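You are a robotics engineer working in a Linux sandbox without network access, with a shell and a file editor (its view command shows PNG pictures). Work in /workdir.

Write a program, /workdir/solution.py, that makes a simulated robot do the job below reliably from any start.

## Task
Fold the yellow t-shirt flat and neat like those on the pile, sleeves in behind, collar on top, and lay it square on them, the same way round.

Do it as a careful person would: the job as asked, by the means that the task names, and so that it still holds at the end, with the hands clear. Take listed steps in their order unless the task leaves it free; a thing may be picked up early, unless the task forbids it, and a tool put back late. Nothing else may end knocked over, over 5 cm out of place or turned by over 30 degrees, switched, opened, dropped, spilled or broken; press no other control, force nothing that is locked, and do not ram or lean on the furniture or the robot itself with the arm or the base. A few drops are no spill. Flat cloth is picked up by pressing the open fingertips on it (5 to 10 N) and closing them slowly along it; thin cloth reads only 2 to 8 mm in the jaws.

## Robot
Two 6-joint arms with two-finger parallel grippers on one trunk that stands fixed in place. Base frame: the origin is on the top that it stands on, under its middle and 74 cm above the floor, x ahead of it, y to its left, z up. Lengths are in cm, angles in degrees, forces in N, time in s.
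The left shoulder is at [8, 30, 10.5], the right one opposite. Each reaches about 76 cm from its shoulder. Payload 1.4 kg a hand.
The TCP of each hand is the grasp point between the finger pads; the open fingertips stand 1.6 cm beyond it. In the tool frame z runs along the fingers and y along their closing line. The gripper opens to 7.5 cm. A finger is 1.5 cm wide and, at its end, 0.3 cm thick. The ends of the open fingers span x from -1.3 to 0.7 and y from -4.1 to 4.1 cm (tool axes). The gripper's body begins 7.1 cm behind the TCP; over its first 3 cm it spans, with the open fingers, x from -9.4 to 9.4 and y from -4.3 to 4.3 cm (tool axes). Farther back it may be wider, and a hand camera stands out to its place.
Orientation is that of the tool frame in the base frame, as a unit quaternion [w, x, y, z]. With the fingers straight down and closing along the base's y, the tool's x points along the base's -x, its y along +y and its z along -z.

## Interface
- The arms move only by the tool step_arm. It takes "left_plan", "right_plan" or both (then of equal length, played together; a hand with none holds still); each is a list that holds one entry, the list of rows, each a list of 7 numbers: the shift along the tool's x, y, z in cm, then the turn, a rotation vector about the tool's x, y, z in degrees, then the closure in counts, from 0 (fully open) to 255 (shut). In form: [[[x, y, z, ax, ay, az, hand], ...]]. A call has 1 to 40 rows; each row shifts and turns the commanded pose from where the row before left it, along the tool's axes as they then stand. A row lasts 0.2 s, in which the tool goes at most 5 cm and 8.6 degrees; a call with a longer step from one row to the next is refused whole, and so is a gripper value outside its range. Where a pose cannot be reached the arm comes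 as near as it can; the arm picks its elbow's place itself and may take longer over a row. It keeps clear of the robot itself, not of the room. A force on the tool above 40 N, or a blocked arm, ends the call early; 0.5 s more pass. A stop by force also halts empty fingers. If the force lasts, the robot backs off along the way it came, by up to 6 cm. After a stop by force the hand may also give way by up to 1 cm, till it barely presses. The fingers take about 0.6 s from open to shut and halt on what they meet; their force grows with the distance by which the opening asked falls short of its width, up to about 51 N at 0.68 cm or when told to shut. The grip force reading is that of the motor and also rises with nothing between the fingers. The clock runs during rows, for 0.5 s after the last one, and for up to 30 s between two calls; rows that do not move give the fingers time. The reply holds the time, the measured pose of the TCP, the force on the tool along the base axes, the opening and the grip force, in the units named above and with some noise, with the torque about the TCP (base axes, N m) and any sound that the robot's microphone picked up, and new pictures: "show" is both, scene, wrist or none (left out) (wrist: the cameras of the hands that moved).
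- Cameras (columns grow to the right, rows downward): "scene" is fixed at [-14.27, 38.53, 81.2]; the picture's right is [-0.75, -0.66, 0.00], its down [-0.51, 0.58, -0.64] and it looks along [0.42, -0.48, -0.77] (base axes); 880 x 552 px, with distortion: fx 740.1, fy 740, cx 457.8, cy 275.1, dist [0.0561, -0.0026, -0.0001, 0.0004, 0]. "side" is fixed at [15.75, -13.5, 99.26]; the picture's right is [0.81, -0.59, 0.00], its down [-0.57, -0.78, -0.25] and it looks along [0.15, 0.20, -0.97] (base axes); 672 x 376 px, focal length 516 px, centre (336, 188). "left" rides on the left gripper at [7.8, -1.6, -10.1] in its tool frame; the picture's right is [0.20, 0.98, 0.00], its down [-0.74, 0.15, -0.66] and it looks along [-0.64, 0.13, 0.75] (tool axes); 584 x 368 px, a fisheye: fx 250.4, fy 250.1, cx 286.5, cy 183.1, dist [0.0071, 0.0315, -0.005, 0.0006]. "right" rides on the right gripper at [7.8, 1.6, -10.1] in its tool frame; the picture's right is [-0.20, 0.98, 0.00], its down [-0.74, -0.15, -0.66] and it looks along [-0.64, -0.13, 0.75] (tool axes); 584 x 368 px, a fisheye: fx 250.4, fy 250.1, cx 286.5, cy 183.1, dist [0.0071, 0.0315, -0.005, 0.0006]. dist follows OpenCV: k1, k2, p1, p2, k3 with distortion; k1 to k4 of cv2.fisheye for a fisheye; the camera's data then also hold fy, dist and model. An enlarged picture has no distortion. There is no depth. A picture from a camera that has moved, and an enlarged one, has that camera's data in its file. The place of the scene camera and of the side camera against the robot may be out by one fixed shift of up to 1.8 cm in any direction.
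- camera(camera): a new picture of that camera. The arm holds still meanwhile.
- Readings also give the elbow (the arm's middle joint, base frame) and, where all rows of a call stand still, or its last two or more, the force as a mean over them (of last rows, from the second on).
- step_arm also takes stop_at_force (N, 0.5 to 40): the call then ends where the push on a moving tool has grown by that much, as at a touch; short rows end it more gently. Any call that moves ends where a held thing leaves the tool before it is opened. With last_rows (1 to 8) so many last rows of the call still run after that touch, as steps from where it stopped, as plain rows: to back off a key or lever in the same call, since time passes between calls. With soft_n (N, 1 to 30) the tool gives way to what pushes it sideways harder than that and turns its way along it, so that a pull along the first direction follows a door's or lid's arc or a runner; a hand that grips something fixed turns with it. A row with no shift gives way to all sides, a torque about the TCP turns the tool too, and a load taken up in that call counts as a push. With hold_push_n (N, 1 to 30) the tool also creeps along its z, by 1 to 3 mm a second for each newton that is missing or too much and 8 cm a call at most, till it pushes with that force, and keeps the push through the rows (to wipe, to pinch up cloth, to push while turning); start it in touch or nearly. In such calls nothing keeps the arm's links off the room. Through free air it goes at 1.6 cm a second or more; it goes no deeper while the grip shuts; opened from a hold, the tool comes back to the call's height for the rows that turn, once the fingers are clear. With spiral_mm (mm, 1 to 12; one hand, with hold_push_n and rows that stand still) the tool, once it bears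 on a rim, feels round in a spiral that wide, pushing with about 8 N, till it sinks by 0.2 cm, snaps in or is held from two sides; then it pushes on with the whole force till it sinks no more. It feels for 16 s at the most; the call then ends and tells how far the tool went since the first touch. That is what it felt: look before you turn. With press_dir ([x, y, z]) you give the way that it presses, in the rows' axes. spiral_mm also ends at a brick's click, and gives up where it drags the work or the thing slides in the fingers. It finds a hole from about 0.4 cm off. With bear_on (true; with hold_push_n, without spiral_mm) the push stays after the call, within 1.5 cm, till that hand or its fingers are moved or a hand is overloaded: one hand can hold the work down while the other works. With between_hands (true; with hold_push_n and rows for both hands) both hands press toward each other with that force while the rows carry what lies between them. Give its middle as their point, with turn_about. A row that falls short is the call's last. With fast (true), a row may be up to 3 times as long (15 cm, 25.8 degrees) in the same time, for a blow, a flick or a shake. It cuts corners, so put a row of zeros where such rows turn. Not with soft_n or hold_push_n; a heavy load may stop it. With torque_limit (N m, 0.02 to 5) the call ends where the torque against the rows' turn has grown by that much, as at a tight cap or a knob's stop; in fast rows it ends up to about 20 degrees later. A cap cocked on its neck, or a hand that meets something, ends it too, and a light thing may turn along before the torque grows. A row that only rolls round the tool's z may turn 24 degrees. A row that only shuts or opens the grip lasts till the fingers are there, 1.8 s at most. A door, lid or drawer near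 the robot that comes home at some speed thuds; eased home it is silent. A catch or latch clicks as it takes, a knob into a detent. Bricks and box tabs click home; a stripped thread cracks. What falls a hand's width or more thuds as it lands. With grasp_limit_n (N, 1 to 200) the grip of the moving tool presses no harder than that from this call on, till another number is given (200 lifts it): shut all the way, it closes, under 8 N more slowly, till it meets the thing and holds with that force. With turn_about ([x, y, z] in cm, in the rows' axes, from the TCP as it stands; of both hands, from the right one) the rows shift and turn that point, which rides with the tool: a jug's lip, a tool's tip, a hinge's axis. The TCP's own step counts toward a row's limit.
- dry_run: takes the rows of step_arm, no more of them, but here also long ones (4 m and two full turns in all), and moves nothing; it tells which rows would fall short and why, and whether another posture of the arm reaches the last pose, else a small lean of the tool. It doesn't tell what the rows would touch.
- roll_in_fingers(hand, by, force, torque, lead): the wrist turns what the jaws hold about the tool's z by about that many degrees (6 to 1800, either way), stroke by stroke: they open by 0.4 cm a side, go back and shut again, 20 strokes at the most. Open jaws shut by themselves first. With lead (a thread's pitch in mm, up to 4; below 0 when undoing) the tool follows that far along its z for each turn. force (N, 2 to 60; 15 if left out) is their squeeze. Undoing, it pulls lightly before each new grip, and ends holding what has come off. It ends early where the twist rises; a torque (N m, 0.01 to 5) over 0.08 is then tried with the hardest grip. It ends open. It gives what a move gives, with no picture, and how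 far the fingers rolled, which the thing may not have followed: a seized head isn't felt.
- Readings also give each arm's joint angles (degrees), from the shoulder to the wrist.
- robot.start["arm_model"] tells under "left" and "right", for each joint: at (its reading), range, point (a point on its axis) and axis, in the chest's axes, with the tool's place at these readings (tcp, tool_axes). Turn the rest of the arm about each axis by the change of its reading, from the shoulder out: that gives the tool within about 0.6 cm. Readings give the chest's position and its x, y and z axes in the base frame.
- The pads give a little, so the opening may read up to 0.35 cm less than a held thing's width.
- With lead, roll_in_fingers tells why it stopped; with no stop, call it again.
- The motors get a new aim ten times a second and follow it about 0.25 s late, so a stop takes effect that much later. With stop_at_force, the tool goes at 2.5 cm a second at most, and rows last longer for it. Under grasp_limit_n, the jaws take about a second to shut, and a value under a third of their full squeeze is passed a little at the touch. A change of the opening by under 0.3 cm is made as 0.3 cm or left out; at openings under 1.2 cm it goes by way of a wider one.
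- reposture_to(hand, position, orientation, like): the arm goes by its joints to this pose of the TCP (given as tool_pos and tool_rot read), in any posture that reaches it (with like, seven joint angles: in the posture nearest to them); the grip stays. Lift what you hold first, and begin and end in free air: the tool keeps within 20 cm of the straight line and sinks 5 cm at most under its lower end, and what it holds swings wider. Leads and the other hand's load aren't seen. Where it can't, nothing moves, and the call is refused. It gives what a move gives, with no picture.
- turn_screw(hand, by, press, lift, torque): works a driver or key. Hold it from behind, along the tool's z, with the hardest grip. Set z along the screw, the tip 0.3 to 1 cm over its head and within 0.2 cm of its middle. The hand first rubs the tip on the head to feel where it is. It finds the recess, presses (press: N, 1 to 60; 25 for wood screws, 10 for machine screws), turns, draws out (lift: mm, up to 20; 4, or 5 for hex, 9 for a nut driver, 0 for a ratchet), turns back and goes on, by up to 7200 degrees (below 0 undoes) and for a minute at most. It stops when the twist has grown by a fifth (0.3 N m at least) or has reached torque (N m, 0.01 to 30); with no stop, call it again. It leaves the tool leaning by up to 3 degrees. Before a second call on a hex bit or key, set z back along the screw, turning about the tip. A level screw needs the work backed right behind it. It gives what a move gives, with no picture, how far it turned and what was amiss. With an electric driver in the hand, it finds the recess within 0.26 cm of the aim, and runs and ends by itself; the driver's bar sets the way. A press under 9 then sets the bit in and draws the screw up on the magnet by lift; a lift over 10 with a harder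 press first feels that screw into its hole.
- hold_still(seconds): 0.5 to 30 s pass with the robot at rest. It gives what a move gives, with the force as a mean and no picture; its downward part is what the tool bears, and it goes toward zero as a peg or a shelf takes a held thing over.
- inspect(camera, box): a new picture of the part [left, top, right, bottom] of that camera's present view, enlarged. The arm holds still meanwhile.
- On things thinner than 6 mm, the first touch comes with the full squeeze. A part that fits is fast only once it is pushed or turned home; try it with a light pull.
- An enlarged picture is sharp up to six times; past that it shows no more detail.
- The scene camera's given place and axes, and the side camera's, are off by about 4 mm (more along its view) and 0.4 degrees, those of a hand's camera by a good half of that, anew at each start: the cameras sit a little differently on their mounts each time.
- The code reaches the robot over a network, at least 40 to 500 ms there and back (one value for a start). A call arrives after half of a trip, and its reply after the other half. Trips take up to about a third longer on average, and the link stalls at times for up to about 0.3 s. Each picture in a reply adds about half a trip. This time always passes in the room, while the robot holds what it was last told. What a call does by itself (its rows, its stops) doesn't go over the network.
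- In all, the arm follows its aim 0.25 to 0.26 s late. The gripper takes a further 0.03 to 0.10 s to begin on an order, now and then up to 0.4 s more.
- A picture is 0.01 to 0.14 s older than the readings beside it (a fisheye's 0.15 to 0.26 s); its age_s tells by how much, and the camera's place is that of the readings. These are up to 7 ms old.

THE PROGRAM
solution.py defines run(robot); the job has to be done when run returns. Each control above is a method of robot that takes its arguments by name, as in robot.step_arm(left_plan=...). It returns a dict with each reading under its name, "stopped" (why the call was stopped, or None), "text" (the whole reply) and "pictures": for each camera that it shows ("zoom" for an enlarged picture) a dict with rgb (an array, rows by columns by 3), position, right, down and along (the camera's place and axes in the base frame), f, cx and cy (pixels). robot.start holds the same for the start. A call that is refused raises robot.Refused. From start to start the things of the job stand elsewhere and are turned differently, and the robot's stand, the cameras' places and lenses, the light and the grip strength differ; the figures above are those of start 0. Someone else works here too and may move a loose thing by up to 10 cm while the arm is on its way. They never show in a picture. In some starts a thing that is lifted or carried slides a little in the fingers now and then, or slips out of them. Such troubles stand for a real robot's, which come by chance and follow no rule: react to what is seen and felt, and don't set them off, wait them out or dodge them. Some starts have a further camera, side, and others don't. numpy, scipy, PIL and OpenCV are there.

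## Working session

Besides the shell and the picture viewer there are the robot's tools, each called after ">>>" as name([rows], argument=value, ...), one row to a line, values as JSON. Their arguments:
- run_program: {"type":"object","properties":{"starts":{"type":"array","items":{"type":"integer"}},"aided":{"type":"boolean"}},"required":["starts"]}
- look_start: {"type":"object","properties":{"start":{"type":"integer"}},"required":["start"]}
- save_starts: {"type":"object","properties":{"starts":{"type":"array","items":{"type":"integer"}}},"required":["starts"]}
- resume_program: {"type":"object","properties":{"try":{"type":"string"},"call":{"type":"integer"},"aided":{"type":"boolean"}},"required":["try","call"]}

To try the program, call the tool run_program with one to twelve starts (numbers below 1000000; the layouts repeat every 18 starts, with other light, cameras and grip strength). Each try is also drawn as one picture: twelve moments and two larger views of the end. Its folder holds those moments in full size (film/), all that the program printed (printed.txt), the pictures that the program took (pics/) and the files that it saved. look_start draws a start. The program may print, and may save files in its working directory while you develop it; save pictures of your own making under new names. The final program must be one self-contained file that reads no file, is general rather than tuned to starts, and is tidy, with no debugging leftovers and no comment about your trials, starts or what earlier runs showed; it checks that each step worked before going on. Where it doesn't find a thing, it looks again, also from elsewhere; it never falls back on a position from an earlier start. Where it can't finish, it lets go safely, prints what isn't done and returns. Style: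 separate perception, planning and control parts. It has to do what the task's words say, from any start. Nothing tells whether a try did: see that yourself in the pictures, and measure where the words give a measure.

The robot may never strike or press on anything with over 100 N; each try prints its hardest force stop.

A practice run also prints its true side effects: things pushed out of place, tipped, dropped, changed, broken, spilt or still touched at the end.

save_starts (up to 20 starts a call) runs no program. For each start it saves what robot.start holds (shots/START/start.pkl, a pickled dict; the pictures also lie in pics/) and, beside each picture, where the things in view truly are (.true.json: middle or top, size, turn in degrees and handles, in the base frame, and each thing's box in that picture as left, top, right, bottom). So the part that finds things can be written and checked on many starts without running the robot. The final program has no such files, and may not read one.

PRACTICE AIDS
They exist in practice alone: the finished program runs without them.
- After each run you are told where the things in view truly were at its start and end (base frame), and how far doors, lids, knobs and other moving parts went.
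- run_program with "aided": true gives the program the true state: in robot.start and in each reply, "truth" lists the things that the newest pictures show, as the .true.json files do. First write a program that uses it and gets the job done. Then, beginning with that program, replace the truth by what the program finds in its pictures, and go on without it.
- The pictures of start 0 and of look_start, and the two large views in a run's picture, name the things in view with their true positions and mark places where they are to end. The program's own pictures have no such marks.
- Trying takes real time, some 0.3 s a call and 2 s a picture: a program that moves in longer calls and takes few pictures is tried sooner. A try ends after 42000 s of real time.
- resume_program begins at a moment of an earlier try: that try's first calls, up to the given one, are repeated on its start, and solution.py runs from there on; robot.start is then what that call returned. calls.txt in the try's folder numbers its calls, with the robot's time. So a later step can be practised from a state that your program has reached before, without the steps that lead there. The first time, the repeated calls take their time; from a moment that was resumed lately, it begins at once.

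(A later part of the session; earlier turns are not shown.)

View /workdir/tmp/a.jpg

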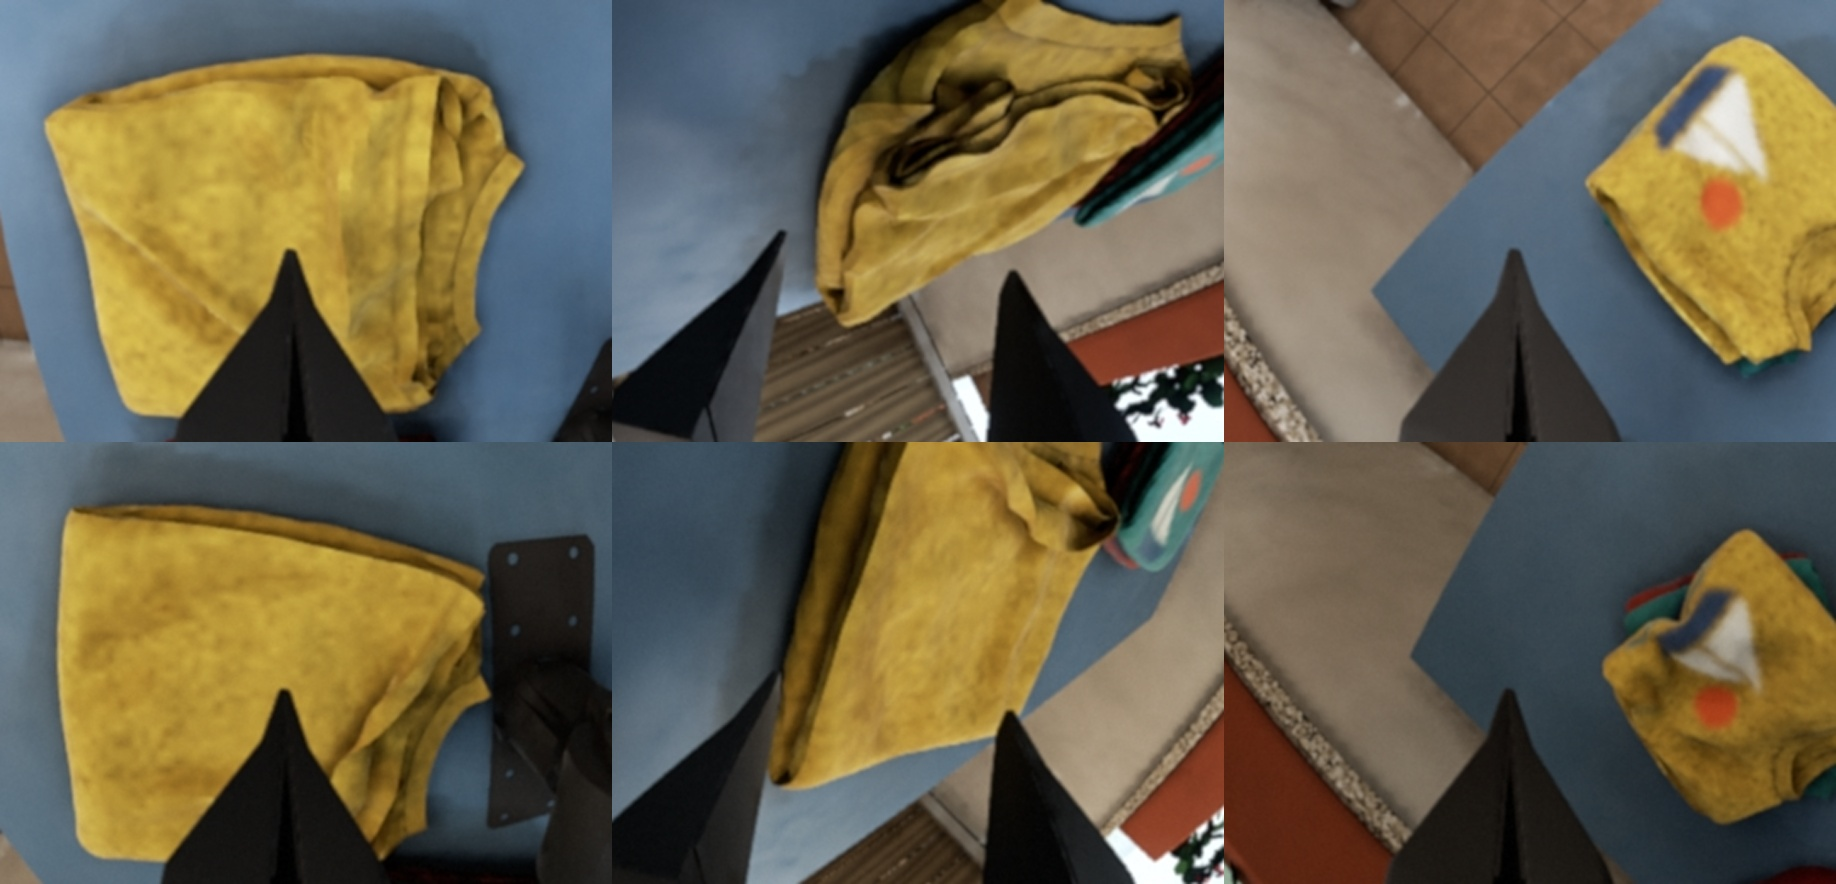

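```bash
cd /workdir && wc -l src/*.py && cat src/a_model.py
```

```text
   245 src/a_model.py
   406 src/b_percept.py
   636 src/c_plan.py
   582 src/d_control.py
    76 src/dev.py
  1945 total
"""Spread out the yellow t-shirt, fold it like those on the pile and lay it on them.

Lengths are in cm and angles in degrees, in the robot's base frame. The file has four parts:
models (robot, cameras, shirt), perception, planning and control.
"""
import itertools
from copy import copy
from dataclasses import dataclass, replace
from functools import partial

import cv2
import numpy as np
from scipy import ndimage, optimize
from scipy.spatial import cKDTree
from scipy.spatial.transform import Rotation

# ======================================================================================
# Models
# ======================================================================================

HANDS = ("left", "right")
SIDE = {"left": 1, "right": -1}
UP = np.array([0.0, 0.0, 1.0])
FINGERS_DOWN = np.diag([-1.0, 1.0, -1.0])
TIP_IN_TOOL = np.array([-0.3, 0.0, 1.6])
FULL_GAP = 7.5
SHUT_FINGERS = np.array([[x, side * y, z] for side in (1, -1) for x, y, z in
                         ((1.0, 0.6, 1.9), (-1.6, 0.6, 1.9), (1.8, 3.3, -4.5), (-5.0, 3.3, -4.5), (-6.0, 4.8, -7.5), (2.0, 4.8, -10.5))])

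# Upright parts of the stand (x, y, height, radius), and the plates under the arms.
POSTS = np.array([[0, 0, 3, 5.8], [0, 0, 70, 2.5], [6, 30, 10, 6.0], [6, -30, 10, 6.0]])
POLE_LEAN = 0.16
PLATE_X, PLATE_Y = (2.4, 9.6), (20.0, 40.0)

# Balls (x, y, z, radius) that enclose the left hand's fingers, body and camera, in the tool frame.
FINGER_BALLS = 4
HAND_BALLS = np.array([[-0.3, 2.5, -0.5, 1.8], [-0.3, -2.5, -0.5, 1.8], [-2.5, 3, -5.2, 2.8], [-2.5, -3, -5.2, 2.8],
                       [-4.4, 2.8, -8.4, 3.6], [-4.4, -2.8, -8.4, 3.6], [-4.4, 0, -13, 3.4],
                       [2.5, -0.9, -11.6, 1.6], [8.8, -1.7, -11.4, 2.2]])


def length(v):
    return np.linalg.norm(v, axis=-1)


def unit(v):
    return np.asarray(v, float) / np.maximum(length(v), 1e-9)[..., None]


def angle_of(v):
    return np.degrees(np.arctan2(v[..., 1], v[..., 0]))


def heading(angle):
    return np.stack([np.cos(np.radians(angle)), np.sin(np.radians(angle))], -1)


def wrapped(angle, period=360.0):
    return (angle + period / 2) % period - period / 2


def turned(points, angle):
    """Plane points turned about the origin."""
    points = np.asarray(points, float)
    return points[..., :1] * heading(angle) + points[..., 1:2] * heading(angle + 90)


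def at_height(points, z):
    points = np.asarray(points, float)[..., :2]
    return np.concatenate([points, np.full_like(points[..., :1], z)], -1)


def grid_of(*axes):
    """All combinations of these values, one to a row."""
    return np.stack(np.meshgrid(*axes), -1).reshape(-1, len(axes))


def matrix_of(quaternion):
    return Rotation.from_quat(np.roll(quaternion, -1)).as_matrix()


def resampled(line, step):
    """Points at even steps along a polyline."""
    line = np.asarray(line, float)
    run = np.r_[0, np.cumsum(length(np.diff(line, axis=0)))]
    count = max(int(round(run[-1] / step)), 2)
    stops = (np.arange(count) + 0.5) * run[-1] / count
    return np.stack([np.interp(stops, run, column) for column in line.T], -1)


class Chain:
    """Closed-form kinematics and rough shape of one arm. Poses are given at the fingertips."""

    def __init__(self, hand, model, chest):
        live = [i for i, axis in enumerate(model["axis"]) if np.any(axis)]
        point, axis = np.array(model["point"])[live] + chest, unit(np.array(model["axis"])[live])
        tool = Rotation.from_matrix(np.array(model["tool_axes"]).T).as_matrix()
        tip = np.array(model["tcp"]) + chest + tool @ TIP_IN_TOOL
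        wrist = point[5] + axis[5] * ((point[4] - point[5]) @ axis[5])
        self.range = np.array(model["range"])[live]
        self.foot = point[0, :2]
        self.shoulder = length((point[1] - point[0])[:2]), point[1, 2]
        self.links = length(np.diff([*point[1:4], wrist], axis=0))
        self.wrist_in_tool = tool.T @ (wrist - tip)
        self.hand_balls = HAND_BALLS[:, :3] * [1, SIDE[hand], 1] - TIP_IN_TOOL
        self.radii = np.r_[HAND_BALLS[:, 3], 3.8, 4.0, 4.4, 3.8, 3.8, 4.4, 5.5, 3.8, 3.8, 3.8, 4.2]
        self.sign = np.sign([axis[0, 2], 1, 1, 1, np.cross(axis[4], tool[:, 2]) @ axis[3], -axis[5] @ tool[:, 2]])
        self.zero = np.array(model["at"])[live] - self._solve(tip, tool)[0]

    def _solve(self, tip, rot):
        """Joint angles and the places of the joints from wrist to shoulder; NaN where out of reach."""
        wrist = tip + rot @ self.wrist_in_tool
        flat = wrist[..., :2] - self.foot
        out = at_height(unit(flat), 0.0)
        along = rot[..., 2]
        pitch = np.arctan2((along * out).sum(-1), along[..., 2]) % (2 * np.pi)
        swing = np.arcsin(np.clip(along[..., 1] * out[..., 0] - along[..., 0] * out[..., 1], -1, 1))

        def ray(tilt):
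            return out * np.sin(tilt)[..., None] + UP * np.cos(tilt)[..., None]

        hinge = ray(pitch + np.pi / 2)
        roll = np.arctan2((rot[..., 1] * hinge).sum(-1), (rot[..., 0] * hinge).sum(-1))
        a, b, c = self.links
        r = length(flat) - self.shoulder[0] - c * np.sin(pitch)
        z = wrist[..., 2] - self.shoulder[1] - c * np.cos(pitch)
        with np.errstate(invalid="ignore"):
            elbow = np.arccos((r * r + z * z - a * a - b * b) / (2 * a * b))
        upper = np.arctan2(r, z) - np.arctan2(b * np.sin(elbow), a + b * np.cos(elbow))
        angles = np.stack([np.arctan2(flat[..., 1], flat[..., 0]), upper, elbow, pitch - upper - elbow, swing, roll], -1)
        shoulder = at_height(self.foot, self.shoulder[1]) + self.shoulder[0] * out
        places = wrist, wrist - 5.5 * hinge, wrist - c * ray(pitch), shoulder + a * ray(upper), shoulder
        return np.degrees(angles) * self.sign, places, ray(upper + elbow - np.pi / 2)

    def slack(self, tip, rot):
        """Degrees left to the nearest joint limit; negative where a pose is out of reach."""
        angles = self._solve(tip, rot)[0]
        room = np.minimum(angles + self.zero - self.range[:, 0], self.range[:, 1] - angles - self.zero).min(-1)
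        return np.nan_to_num(np.minimum(room, (angles[..., 2] - 14) / 3), nan=-99.0)

    def balls(self, tip, rot):
        """Centres of the balls that enclose hand and arm."""
        _, (wrist, motor, end, elbow, shoulder), crest = self._solve(tip, rot)
        links = (end, elbow + 5 * crest), (elbow, shoulder)
        arm = [wrist, motor] + [a + share * (b - a) for a, b in links for share in (0, 0.25, 0.5, 0.75)] + [shoulder]
        hand = tip[..., None, :] + self.hand_balls @ np.swapaxes(rot, -1, -2)
        return np.concatenate([hand, np.stack(arm, -2)], -2)

    def clearance(self, balls):
        """Least gap of hand and forearm to the stand, and of the hand to its own upper arm."""
        hand, free = len(HAND_BALLS), len(self.radii) - 4
        offset = balls[..., :free, None, :] - POSTS[:, :3]
        offset[..., 2] = np.maximum(offset[..., 2], 0)
        stand = length(offset) - POSTS[:, 3] - self.radii[:free, None]
        own = length(balls[..., :hand, None, :] - balls[..., None, free:, :]) - self.radii[:hand, None] - self.radii[free:]
        return np.minimum(stand.min((-2, -1)), own.min((-2, -1)))

    def bearing(self, point):
        return angle_of(np.asarray(point, float)[..., :2] - self.foot)


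class View:
    """One picture with its camera."""

    def __init__(self, picture, shift=0.0):
        self.rgb = picture["rgb"]
        self.pos = np.array(picture["position"], float) + shift
        self.axes = np.array([picture["right"], picture["down"], picture["along"]], float)
        self.focal = np.array([picture["f"], picture.get("fy", picture["f"])], float)
        self.centre = np.array([picture["cx"], picture["cy"]], float)
        self.dist = np.array(picture.get("dist", np.zeros(5)), float)
        self.fisheye = picture.get("model") == "fisheye"
        self.clear = np.ones(self.rgb.shape[:2], np.float32)

    def block(self, corners):
        """Marks as hidden what lies behind the solid with these corners."""
        pixels = self.project(corners, np.pi / 2)
        cv2.fillConvexPoly(self.clear, cv2.convexHull(np.rint(pixels).astype(np.int32)), 0)

    def moved(self, pivot, rot, place):
        """The same picture, with its camera turned about a point and carried along with it to a new place."""
        view = copy(self)
        view.pos, view.axes = place + rot @ (self.pos - pivot), self.axes @ rot.T
        return view

    def corrected(self, change):
        """The same picture, with a rotation vector and a shift added to its camera's pose."""
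        return self.moved(self.pos, Rotation.from_rotvec(change[:3], degrees=True).as_matrix(), self.pos + change[3:])

    def project(self, points, widest=1.0):
        """Pixels of points in space; far outside the picture for points out of view."""
        d = (np.asarray(points, float) - self.pos) @ self.axes.T
        k = self.dist
        if self.fisheye:
            r = np.maximum(length(d[..., :2]), 1e-9)
            a = np.arctan2(r, d[..., 2])
            a2 = a * a
            xy = d[..., :2] * (a * (1 + a2 * (k[0] + a2 * (k[1] + a2 * (k[2] + a2 * k[3])))) / r)[..., None]
            ahead = a < widest
        else:
            x, y = np.moveaxis(d[..., :2] / np.maximum(d[..., 2:], 1), -1, 0)
            r2 = np.minimum(x * x + y * y, 4)
            s = 1 + r2 * (k[0] + r2 * (k[1] + r2 * k[4]))
            xy = np.stack([x * s + 2 * k[2] * x * y + k[3] * (r2 + 2 * x * x),
                           y * s + k[2] * (r2 + 2 * y * y) + 2 * k[3] * x * y], -1)
            ahead = d[..., 2] > 1
        return np.where(ahead[..., None], xy * self.focal + self.centre, -1e4)

    def on_plane(self, pixels, z):
        """Where the rays through these pixels meet the level plane at height z."""
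        pixels = np.asarray(pixels, float)
        camera = np.array([[self.focal[0], 0, self.centre[0]], [0, self.focal[1], self.centre[1]], [0, 0, 1]])
        undistort = cv2.fisheye.undistortPoints if self.fisheye else cv2.undistortPoints
        rays = at_height(undistort(pixels.reshape(-1, 1, 2), camera, self.dist).reshape(pixels.shape), 1.0) @ self.axes
        return (self.pos + rays * (z - self.pos[2]) / np.minimum(rays[..., 2:], -1e-3))[..., :2]


class Pattern:
    """The rim of a shirt: x runs from the collar down its length, y across from the middle."""

    def __init__(self, half, dip):
        """Takes the edges of one half, from the lower end up to the neck, and the depth of the neckline."""
        mirrored = [np.array(edge[::-1]) * [1, -1] for edge in half[::-1]]
        end = [mirrored[-1][-1], half[0][0]]
        neck = [NECK, (0.8 * dip, 2.8), (dip, 0.0), (0.8 * dip, -2.8), mirrored[0][0]]
        edges = [resampled(edge, 1.0) for edge in [end, *half, neck, *mirrored]]
        self.middle = np.array([half[0][0][0] / 2, 0.0])
        self.points = np.concatenate(edges)
        self.normals = np.concatenate([turned(unit(np.gradient(edge, axis=0)), -90) for edge in edges])
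        self.edge = np.concatenate([np.full(len(edge), i) for i, edge in enumerate(edges)])
        self.corners = np.flatnonzero(self.edge != np.roll(self.edge, 1))
        self.tree = cKDTree(self.points)

    def outside(self, points):
        """How far points lie outside the rim; negative inside it."""
        nearest = self.tree.query(points)[1]
        return ((points - self.points[nearest]) * self.normals[nearest]).sum(-1)


SHIRT_LENGTH, FOLDED_LENGTH, FOLDED_WIDTH = 43.2, 22.9, 18.9
PILE_HEIGHT, PILE_RIM_HEIGHT, PACKET_RIM_HEIGHT = 4.2, 2.8, 1.6
NECK, SLEEVE_TIP, CUFF_END, ARMPIT, HEM = (0.0, 5.1), (11.0, 25.1), (19.1, 19.7), (17.6, 16.2), (SHIRT_LENGTH, 16.2)
PRINT = np.array([17.0, 0.0])
OPEN = Pattern([[HEM, ARMPIT], [ARMPIT, CUFF_END], [CUFF_END, SLEEVE_TIP], [SLEEVE_TIP, (4.4, 13.5), (1.7, 6.9), NECK]], 1.2)
FOLDED = Pattern([[(FOLDED_LENGTH, FOLDED_WIDTH / 2), (1.8, FOLDED_WIDTH / 2)], [(1.8, FOLDED_WIDTH / 2), NECK]], 0.0)
```

```bash
cd /workdir && cat src/b_percept.py
```

```text
# ======================================================================================
# Perception
# ======================================================================================

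CELL = 0.25
GRID_ORIGIN = np.array([-20.0, -85.0])
GRID = GRID_ORIGIN + CELL * np.moveaxis(np.indices((340, 680)), 0, -1)
TABLE_TINT = 0.78, 1.21


def sampled(image, pixels):
    pixels = np.asarray(pixels, np.float32)
    rows = pixels.reshape(-1, pixels.shape[-2], 2)
    return cv2.remap(image, rows[..., 0], rows[..., 1], cv2.INTER_LINEAR).reshape(pixels.shape[:-1] + image.shape[2:])


def on_grid(layer, points):
    """Values of a plan-view layer at points of the table plane."""
    cells = np.clip(np.rint((np.asarray(points)[..., :2] - GRID_ORIGIN) / CELL).astype(int), 0, np.array(layer.shape[:2]) - 1)
    return layer[cells[..., 0], cells[..., 1]]


def grown(mask, by):
    """The mask widened by so many cm, or narrowed if that is negative."""
    disc = cv2.getStructuringElement(cv2.MORPH_ELLIPSE, (2 * int(round(abs(by) / CELL)) + 1,) * 2)
    return (cv2.dilate if by > 0 else cv2.erode)(mask.astype(np.uint8), disc) > 0


def largest_patch(mask):
    labels, count = ndimage.label(mask)
    return labels == 1 + np.argmax(np.bincount(labels.ravel())[1:]) if count else mask


def hull_of(mask):
    corners = cv2.convexHull(cv2.findNonZero(mask.astype(np.uint8)))
    return cv2.fillConvexPoly(np.zeros(mask.shape, np.uint8), corners, 1) > 0


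def depth_of(mask):
    """For each cell, how far it lies inside the mask."""
    return CELL * cv2.distanceTransform(mask.astype(np.uint8), cv2.DIST_L2, 5)


def area_of(mask):
    return np.count_nonzero(mask) * CELL ** 2


def balanced(rgb):
    """The picture without its colour cast, judged by the blue table."""
    r, g, b = (rgb[::4, ::4].reshape(-1, 3).astype(np.float32) + 4).T
    table = (r > 0.64 * g) & (r < 0.95 * g) & (b > g) & (b < 1.5 * g) & (b > 1.2 * r) & (g > 45) & (b < 250)
    if table.sum() < 200:
        return rgb
    gain = [TABLE_TINT[0] / np.median(r[table] / g[table]), 1, TABLE_TINT[1] / np.median(b[table] / g[table])]
    return np.clip(rgb * np.float32(gain / np.max(gain)), 0, 255).astype(np.uint8)


class Colours:
    """Colour classes of a picture, from ratios that do not depend on its brightness."""

    def __init__(self, rgb):
        r, g, b = np.moveaxis(cv2.GaussianBlur(rgb.astype(np.float32), (0, 0), 0.7) + 4, -1, 0)
        self.value = np.maximum(np.maximum(r, g), b)
        self.yellow = (b < 0.58 * g) & (g > 0.62 * r) & (g < 1.06 * r) & (r > 35)
        self.warm = (b < 0.85 * g) & (g > 0.55 * r) & (g < 1.1 * r) & (r > 30)
        self.orange = (g < 0.58 * r) & (b < 0.5 * r) & (r > 60)
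        self.teal = (r < 0.65 * g) & (b < 1.14 * g) & (b > 0.72 * g) & (g > 30)
        self.blue = (b > 1.08 * g) & (g > 1.08 * r) & (b > 1.27 * r) & (b > 35)
        self.pale = (b > 0.78 * g) & (r > 0.85 * b) & (g > 0.8 * r)


def camera_shift(view):
    """How far a fixed camera truly stands from its given place, judged by the dark plates under the arms."""
    points, normals = [], []
    for side in (1, -1):
        for x in np.arange(PLATE_X[0] + 0.6, PLATE_X[1] - 0.5, 0.4):
            points += [(x, side * PLATE_Y[0]), (x, side * PLATE_Y[1])]
            normals += [(0, -side), (0, side)]
        for y in np.r_[PLATE_Y[0] + np.arange(0.6, 7, 0.6), PLATE_Y[1] - np.arange(0.6, 7, 0.6)]:
            points += [(PLATE_X[0], side * y), (PLATE_X[1], side * y)]
            normals += [(-1, 0), (1, 0)]
    points, normals = at_height(points, 0.2), at_height(normals, 0.0)
    rgb = view.rgb.astype(np.float32)
    blue = cv2.GaussianBlur(np.maximum(rgb[..., 2] - rgb[..., 0], 0), (0, 0), 0.7)
    dark = cv2.GaussianBlur((rgb.max(-1) < 110).astype(np.float32), (0, 0), 0.7)
    best = np.zeros(3)
    for span, step, gap in ((3.0, 0.5, 0.5), (0.6, 0.15, 0.25)):
        axis = np.arange(-span, span + 1e-6, step)
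        shifts = best + grid_of(axis, axis, axis)
        inner = view.project(points - gap * normals - shifts[:, None])
        outer = view.project(points + gap * normals - shifts[:, None])
        score = (np.maximum(sampled(blue, outer) - sampled(blue, inner), 0) * sampled(dark, inner)).sum(1)
        best = shifts[np.argmax(score / max(score.max(), 1) - 0.004 * (shifts ** 2).sum(1))]
    return best


def unblocked(view, balls):
    """Picture mask that is 1 where none of the balls (x, y, z, radius) or the stand is in the way."""
    mask = view.clear.copy()
    stand = [(x - POLE_LEAN * z, y, z, 0.8 * radius) for x, y, top, radius in POSTS for z in np.arange(0, top + 1, 2.0)]
    for *centre, radius in [*balls, *stand]:
        depth = (centre - view.pos) @ view.axes[2]
        if depth > 1:
            pixel = view.project(centre)
            cv2.circle(mask, (int(pixel[0]), int(pixel[1])), int((radius + 0.7) * view.focal[0] / depth), 0, -1)
    return mask


class PlanView:
    """The table from straight above, put together from several pictures; earlier ones take precedence."""

    def __init__(self, views, balls, z=0.4):
        self.rgb = np.zeros(GRID.shape[:2] + (3,), np.uint8)
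        self.seen = np.zeros(GRID.shape[:2], bool)
        self.z = z
        for view in views:
            self.add(view, balls)

    def add(self, view, balls):
        pixels = view.project(at_height(GRID, self.z))
        new = (sampled(unblocked(view, balls), pixels) > 0.99) & ~self.seen
        self.rgb[new] = sampled(balanced(view.rgb), pixels)[new]
        self.seen |= new


def find_table(plan):
    """Front edge (x), right edge and left edge (y) of the blue top, as far as it is seen."""
    top = grown(grown(Colours(plan.rgb).blue & plan.seen, -1.5), 1.5)
    top &= largest_patch(grown(top, 12))
    edges = []
    for axis, way in ((0, 1), (1, -1), (1, 1)):
        ends = np.where(top, way * GRID[..., axis], -np.inf).max(axis)
        edges.append(way * np.sort(ends)[-int(8 / CELL)])
    return edges


@dataclass
class Outline:
    """The shirt from above: its region, its rim (anticlockwise, in steps of RIM_STEP, at height z) and its print."""
    mask: np.ndarray
    rim: np.ndarray
    normals: np.ndarray
    sure: np.ndarray
    printed: np.ndarray
    z: float

    def corners(self, reach=3.0):
        """Indices of the rim's outward corners, with the angle and the inward direction along the whole rim."""
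        count = int(reach / RIM_STEP)
        back, ahead = np.roll(self.rim, count, 0) - self.rim, np.roll(self.rim, -count, 0) - self.rim
        angle = (angle_of(back) - angle_of(ahead)) % 360
        sharpest = angle == ndimage.minimum_filter1d(angle, 2 * count - 1, mode="wrap")
        return np.flatnonzero(sharpest & (angle < 155) & self.sure), angle, heading(angle_of(ahead) + angle / 2)


RIM_STEP = 0.5


def outline_of(mask, seen, ink, z):
    contour = max(cv2.findContours(mask.astype(np.uint8), cv2.RETR_EXTERNAL, cv2.CHAIN_APPROX_NONE)[0], key=len)
    rim = ndimage.gaussian_filter1d(GRID_ORIGIN + CELL * contour[:, 0, ::-1], 1.2, axis=0, mode="wrap")
    rim = resampled(np.r_[rim, rim[:1]], RIM_STEP)
    normals = turned(unit(np.roll(rim, -2, 0) - np.roll(rim, 2, 0)), -90)
    return Outline(mask, rim, normals, on_grid(grown(seen, -0.75), rim), ink & grown(mask, -1.0), z)


def find_shirt(plan, table, folded=False):
    """The outline of the yellow shirt on the table (a mask), or None. A folded one is taken to run straight where it is hidden."""
    colours = Colours(plan.rgb)
    core = grown(grown(colours.yellow & plan.seen & table, -0.25), 0.25)
    core &= largest_patch(grown(core, 1.5))
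    if area_of(core) < 60:
        return None
    core = ndimage.binary_propagation(core, mask=colours.yellow & plan.seen & grown(table, 4))
    filled = ndimage.binary_fill_holes(core | (grown(core, 0.25) & colours.warm & table))
    bright = colours.value > 0.75 * np.median(colours.value[core])
    ink = (colours.pale & bright | colours.orange) & plan.seen & grown(grown(filled, 4), -4)
    ink = grown(grown(ink, -0.25), 0.25) & grown(table, -0.5)
    mask = largest_patch(ndimage.binary_fill_holes(grown(grown(filled | ink, 0.25), -0.25)))
    if folded:
        mask |= hull_of(mask) & ~plan.seen
    return outline_of(mask, plan.seen, ink | colours.blue, plan.z)


@dataclass
class Frame:
    """A shirt's own axes on the table: from the middle of its collar end, x runs down its length."""
    origin: np.ndarray
    angle: float

    def place(self, points):
        return self.origin + turned(points, self.angle)

    def local(self, points):
        return turned(np.asarray(points)[..., :2] - self.origin, -self.angle)


@dataclass
class Match(Frame):
    """A placing of the flat pattern on an outline; fit tells for each pattern point how well it lies on the rim."""
    fit: np.ndarray
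    score: float


def likely_placings(pattern, rim, normals, count=70):
    """Origins and angles of the pattern that many pairs of like-turned rim and pattern points vote for."""
    turn = angle_of(normals)[:, None] - angle_of(pattern.normals)
    corner = rim.min(0) - 35
    size = (rim.max(0) + 36 - corner).astype(int)
    found = []
    for angle in range(0, 360, 4):
        i, j = np.nonzero(np.abs(wrapped(turn - angle)) < 12)
        cells = np.rint(rim[i] - turned(pattern.points[j] - pattern.middle, angle) - corner).astype(int)
        weight = 1 / np.sqrt(np.bincount(pattern.edge))[pattern.edge[j]]
        votes = np.bincount(cells[:, 0] * size[1] + cells[:, 1], weight, size.prod()).reshape(size)
        votes = cv2.GaussianBlur(votes.astype(np.float32), (0, 0), 0.8)
        peaks = np.argwhere((votes == cv2.dilate(votes, np.ones((5, 5)))) & (votes > 0.75 * votes.max()))
        found += [(votes[tuple(p)], *(corner + p - turned(pattern.middle, angle)), angle) for p in peaks]
    found = np.array(sorted(found, reverse=True)[:count])
    return found[:, 1:3], found[:, 3]


def settle(points, normals, outline, origins, angles, tolerance=0.7):
    """Shifts and turns each placing of a shape till it lies best on the rim. Returns origins, angles and the fit of each point."""
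    rim = outline.rim[outline.sure]
    tree = cKDTree(np.c_[rim, 3 * outline.normals[outline.sure]])
    for slack in np.maximum([1.5, 1.2, 0.9, 0, 0, 0], tolerance):
        arms, facing = turned(points, angles[:, None]), turned(normals, angles[:, None])
        gap, nearest = tree.query(np.concatenate([origins[:, None] + arms, 3 * facing], -1), distance_upper_bound=3)
        fit = np.exp(-0.5 * (gap / slack) ** 2)
        miss = ((rim[nearest % len(rim)] - origins[:, None] - arms) * facing).sum(-1)
        slope = np.concatenate([facing, (turned(arms, 90) * facing).sum(-1, keepdims=True)], -1)
        step = np.linalg.solve(np.einsum("kn,kni,knj->kij", fit, slope, slope) + np.diag([1, 1, 100]),
                               np.einsum("kn,kni->ki", fit * miss, slope)[..., None])[..., 0]
        origins, angles = origins + step[:, :2], angles + np.degrees(step[:, 2])
    return origins, angles, np.minimum(1.25 * fit, 1)


def match_pattern(pattern, outline, print_bonus=3.0):
    """The distinct ways in which part of the pattern fits the outline, best first."""
    placings = likely_placings(pattern, outline.rim[outline.sure], outline.normals[outline.sure])
    cloth, ink = GRID[::6, ::6][outline.mask[::6, ::6]], GRID[outline.printed]
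    matches = []
    for origin, angle, row in zip(*settle(pattern.points, pattern.normals, outline, *placings)):
        match = Match(origin, angle, row, 0.0)
        edges = (np.sqrt(np.bincount(pattern.edge, row) + 1) - 1).sum()
        corners = (row[pattern.corners - 2] * row[pattern.corners + 1]).sum()
        match.score = 2 * edges + 2 * corners + 8 * (pattern.outside(match.local(cloth)) < 0.5).mean()
        if len(ink) > 50 and length(match.local(ink.mean(0)) - PRINT) < 5:
            match.score += print_bonus
        matches.append(match)
    distinct = []
    for match in sorted(matches, key=lambda m: -m.score):
        if all(abs(wrapped(match.angle - m.angle)) > 15 or length(match.origin - m.origin) > 6 for m in distinct):
            distinct.append(match)
    return distinct


def recognise(outline):
    """The match of the open pattern, if one is clearly the best; else None."""
    best, *others = match_pattern(OPEN, outline)
    return best if best.score > max([25.5] + [match.score for match in others]) + 2.5 else None


def follow(frame, before, part, after, shift):
    """The frame of a part of the rim (a mask of its points) that should have moved by about this shift; None if it lies elsewhere."""
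    origins, angles, fit = settle(frame.local(before.rim[part]), turned(before.normals[part], -frame.angle), after,
                                  frame.origin + np.outer([1.0, 0.5, 0.0], shift), np.full(3, frame.angle))
    best = np.argmax(fit.sum(1) - np.arange(3))
    return Frame(origins[best], angles[best]) if fit[best].sum() * RIM_STEP > 10 else None


def print_area(outline, frame):
    """How much of the print shows, where it belongs."""
    return area_of(outline.printed & (length(frame.local(GRID) - PRINT) < 9))


def local_shift(outline, frame, part, reach):
    """How far a part of the pattern (a mask of its points) has to be shifted, in the frame's axes, to lie on the rim."""
    axis = np.arange(-reach, reach + 0.01, 0.2)
    shifts = grid_of(axis, axis)
    tree = cKDTree(np.c_[frame.local(outline.rim), turned(outline.normals, -frame.angle)])
    gaps = tree.query(np.c_[OPEN.points, OPEN.normals][part] + np.c_[shifts, 0 * shifts][:, None])[0]
    return shifts[np.argmin(np.minimum(gaps, 1.2).mean(1) + 0.01 * length(shifts))]


@dataclass
class Slab(Frame):
    """A folded shirt as a rectangle, with what spoils that shape."""
    length: float = FOLDED_LENGTH
    width: float = FOLDED_WIDTH
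    taper: float = 0.0
    skew: float = 0.0
    overhang: float = 0.0
    fill: float = 1.0
    collar: float = 0.0

    def middle(self):
        return self.place([self.length / 2, 0])

    def moved(self, middle, angle):
        return replace(self, origin=middle - self.length / 2 * heading(angle), angle=angle)

    def rim(self):
        """The points of the folded pattern, scaled to its size."""
        return FOLDED.points * [self.length / FOLDED_LENGTH, self.width / FOLDED_WIDTH]

    def distance(self, other):
        """About how far the corners of another slab lie from where they would if it lay square on this one."""
        return length(other.middle() - self.middle()) + 0.2 * abs(wrapped(other.angle - self.angle))

    def flaw(self, wanted_length):
        """Its worst fault, as a multiple of what is allowed."""
        faults = [self.length - wanted_length, self.width - FOLDED_WIDTH, self.taper, self.skew, self.overhang, 1 - self.fill, self.collar]
        return (np.abs(faults) / [1.8, 2.0, 2.8, 2.8, 1.5, 0.11, 1.8]).max()

    def outside(self, points):
        """How far points lie outside the rectangle; negative inside it."""
        size = np.array([self.length, self.width])
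        return (abs(self.local(points) - [self.length / 2, 0]) - size / 2).max(-1)


def median_line(x, y):
    """Slope and offset of a line through points, unmoved by a few strays."""
    i, j = np.nonzero(x[:, None] - x > 3)
    slope = np.median((y[i] - y[j]) / (x[i] - x[j])) if len(i) else 0.0
    return slope, np.median(y - slope * x)


def folded_edge(outline, frame, side):
    """How far a shirt's folded side lies from its middle line at the collar and at the hem, and by how much it bulges."""
    (x, y), facing = (frame.local(outline.rim) * [1, side]).T, side * turned(outline.normals, -frame.angle)[:, 1]
    slope, offset = median_line(x[facing > 0.8], y[facing > 0.8])
    return offset + slope * np.array([0, SHIRT_LENGTH]), (y - slope * x - offset).max()


def fit_slab(outline, angle):
    """The rectangle of a folded shirt whose length runs from the collar roughly in this direction."""
    frame = Frame(GRID[outline.mask].mean(0), angle)
    for _ in range(3):
        (x, y), facing = frame.local(outline.rim).T, turned(outline.normals, -frame.angle)
        sides = [(side * facing[:, 1] > 0.8) & (side * y > 0) for side in (1, -1)]
        (left_slope, left), (right_slope, right) = (median_line(x[side], y[side]) for side in sides)
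        frame = Frame(frame.place([0, (left + right) / 2]), frame.angle + np.degrees((left_slope + right_slope) / 2))
    end = (facing[:, 0] > 0.8) & (x > 0)
    skew, far = median_line(y[end], x[end])
    near = np.sort(x)[2]
    slab = Slab(frame.place([near, 0]), frame.angle, far - near, left - right)
    slab.taper, slab.skew = (left_slope - right_slope) * slab.length, skew * slab.width
    slab.overhang = slab.outside(outline.rim).max()
    slab.fill = outline.mask[slab.outside(GRID) < 0].mean()
    slab.collar = local_shift(outline, slab, length(OPEN.points) < 7.5, 4.6)[1]
    return slab


def relocate(slab, outline):
    """The slab, moved onto an outline that shows part of it; None if there is no such outline near it."""
    if outline is None or outline.sure.sum() < 20:
        return None
    tries = grid_of(*2 * [np.arange(-6, 7, 3)], np.arange(-20, 21, 10))
    middles, angles, fit = settle(slab.rim() - [slab.length / 2, 0], FOLDED.normals, outline,
                                  slab.middle() + tries[:, :2], slab.angle + tries[:, 2], 1.5)
    best = np.argmax(fit.sum(1))
    log("NOTE relocate", fit[best].mean().round(2), (fit[best].sum() / outline.sure.sum() / RIM_STEP).round(2))  # dev
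    return slab.moved(middles[best], angles[best]) if fit[best].sum() > max(22, 0.55 * outline.sure.sum() * RIM_STEP) else None


def pile_outline(plan):
    """The outline of the teal shirt on top of the pile, or None."""
    colours = Colours(plan.rgb)
    teal = grown(grown(colours.teal & plan.seen, -0.25), 0.25)
    teal &= largest_patch(grown(grown(teal, -0.5), 3))
    if area_of(teal) < 40:
        return None
    ink = colours.pale & (colours.value > 1.1 * np.median(colours.value[teal])) | colours.orange
    outline = outline_of(hull_of(teal), plan.seen & ~colours.yellow & grown(teal, 3), ink, plan.z)
    return outline if outline.sure.sum() > 20 else None


def find_pile(plan, angle=None):
    """The match of the folded pattern that agrees best with the pile's rim and print, and roughly with this angle; or None."""
    outline = pile_outline(plan)
    matches = match_pattern(FOLDED, outline, 12.0) if outline else []
    return next((match for match in matches if angle is None or abs(wrapped(match.angle - angle)) < 40), None)


def camera_error(view, pile):
    """The correction of a hand camera's pose with which the pile appears in its true shape and at its known place."""
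    outline = pile_outline(PlanView([view], [], PILE_RIM_HEIGHT))
    pixels = view.project(at_height(outline.rim[outline.sure], outline.z))

    def misfit(change):
        return np.r_[FOLDED.outside(pile.local(view.corrected(change).on_plane(pixels, outline.z))), 0.08 * change]

    def slopes(change):
        return np.array([misfit(change + step) - misfit(change - step) for step in np.eye(6) / 4]).T * 2

    return optimize.least_squares(misfit, np.zeros(6), slopes, loss="soft_l1", f_scale=0.5, max_nfev=20).x


def moved_pile(plan, pile):
    """Where the pile now stands if it shows well outside its known place; else None."""
    beside = pile.outside(GRID)
    stray = grown(Colours(plan.rgb).teal & plan.seen & (beside > 1.5) & (beside < 14), -0.5)
    return find_pile(plan, pile.angle) if area_of(stray) > 12 else None
```

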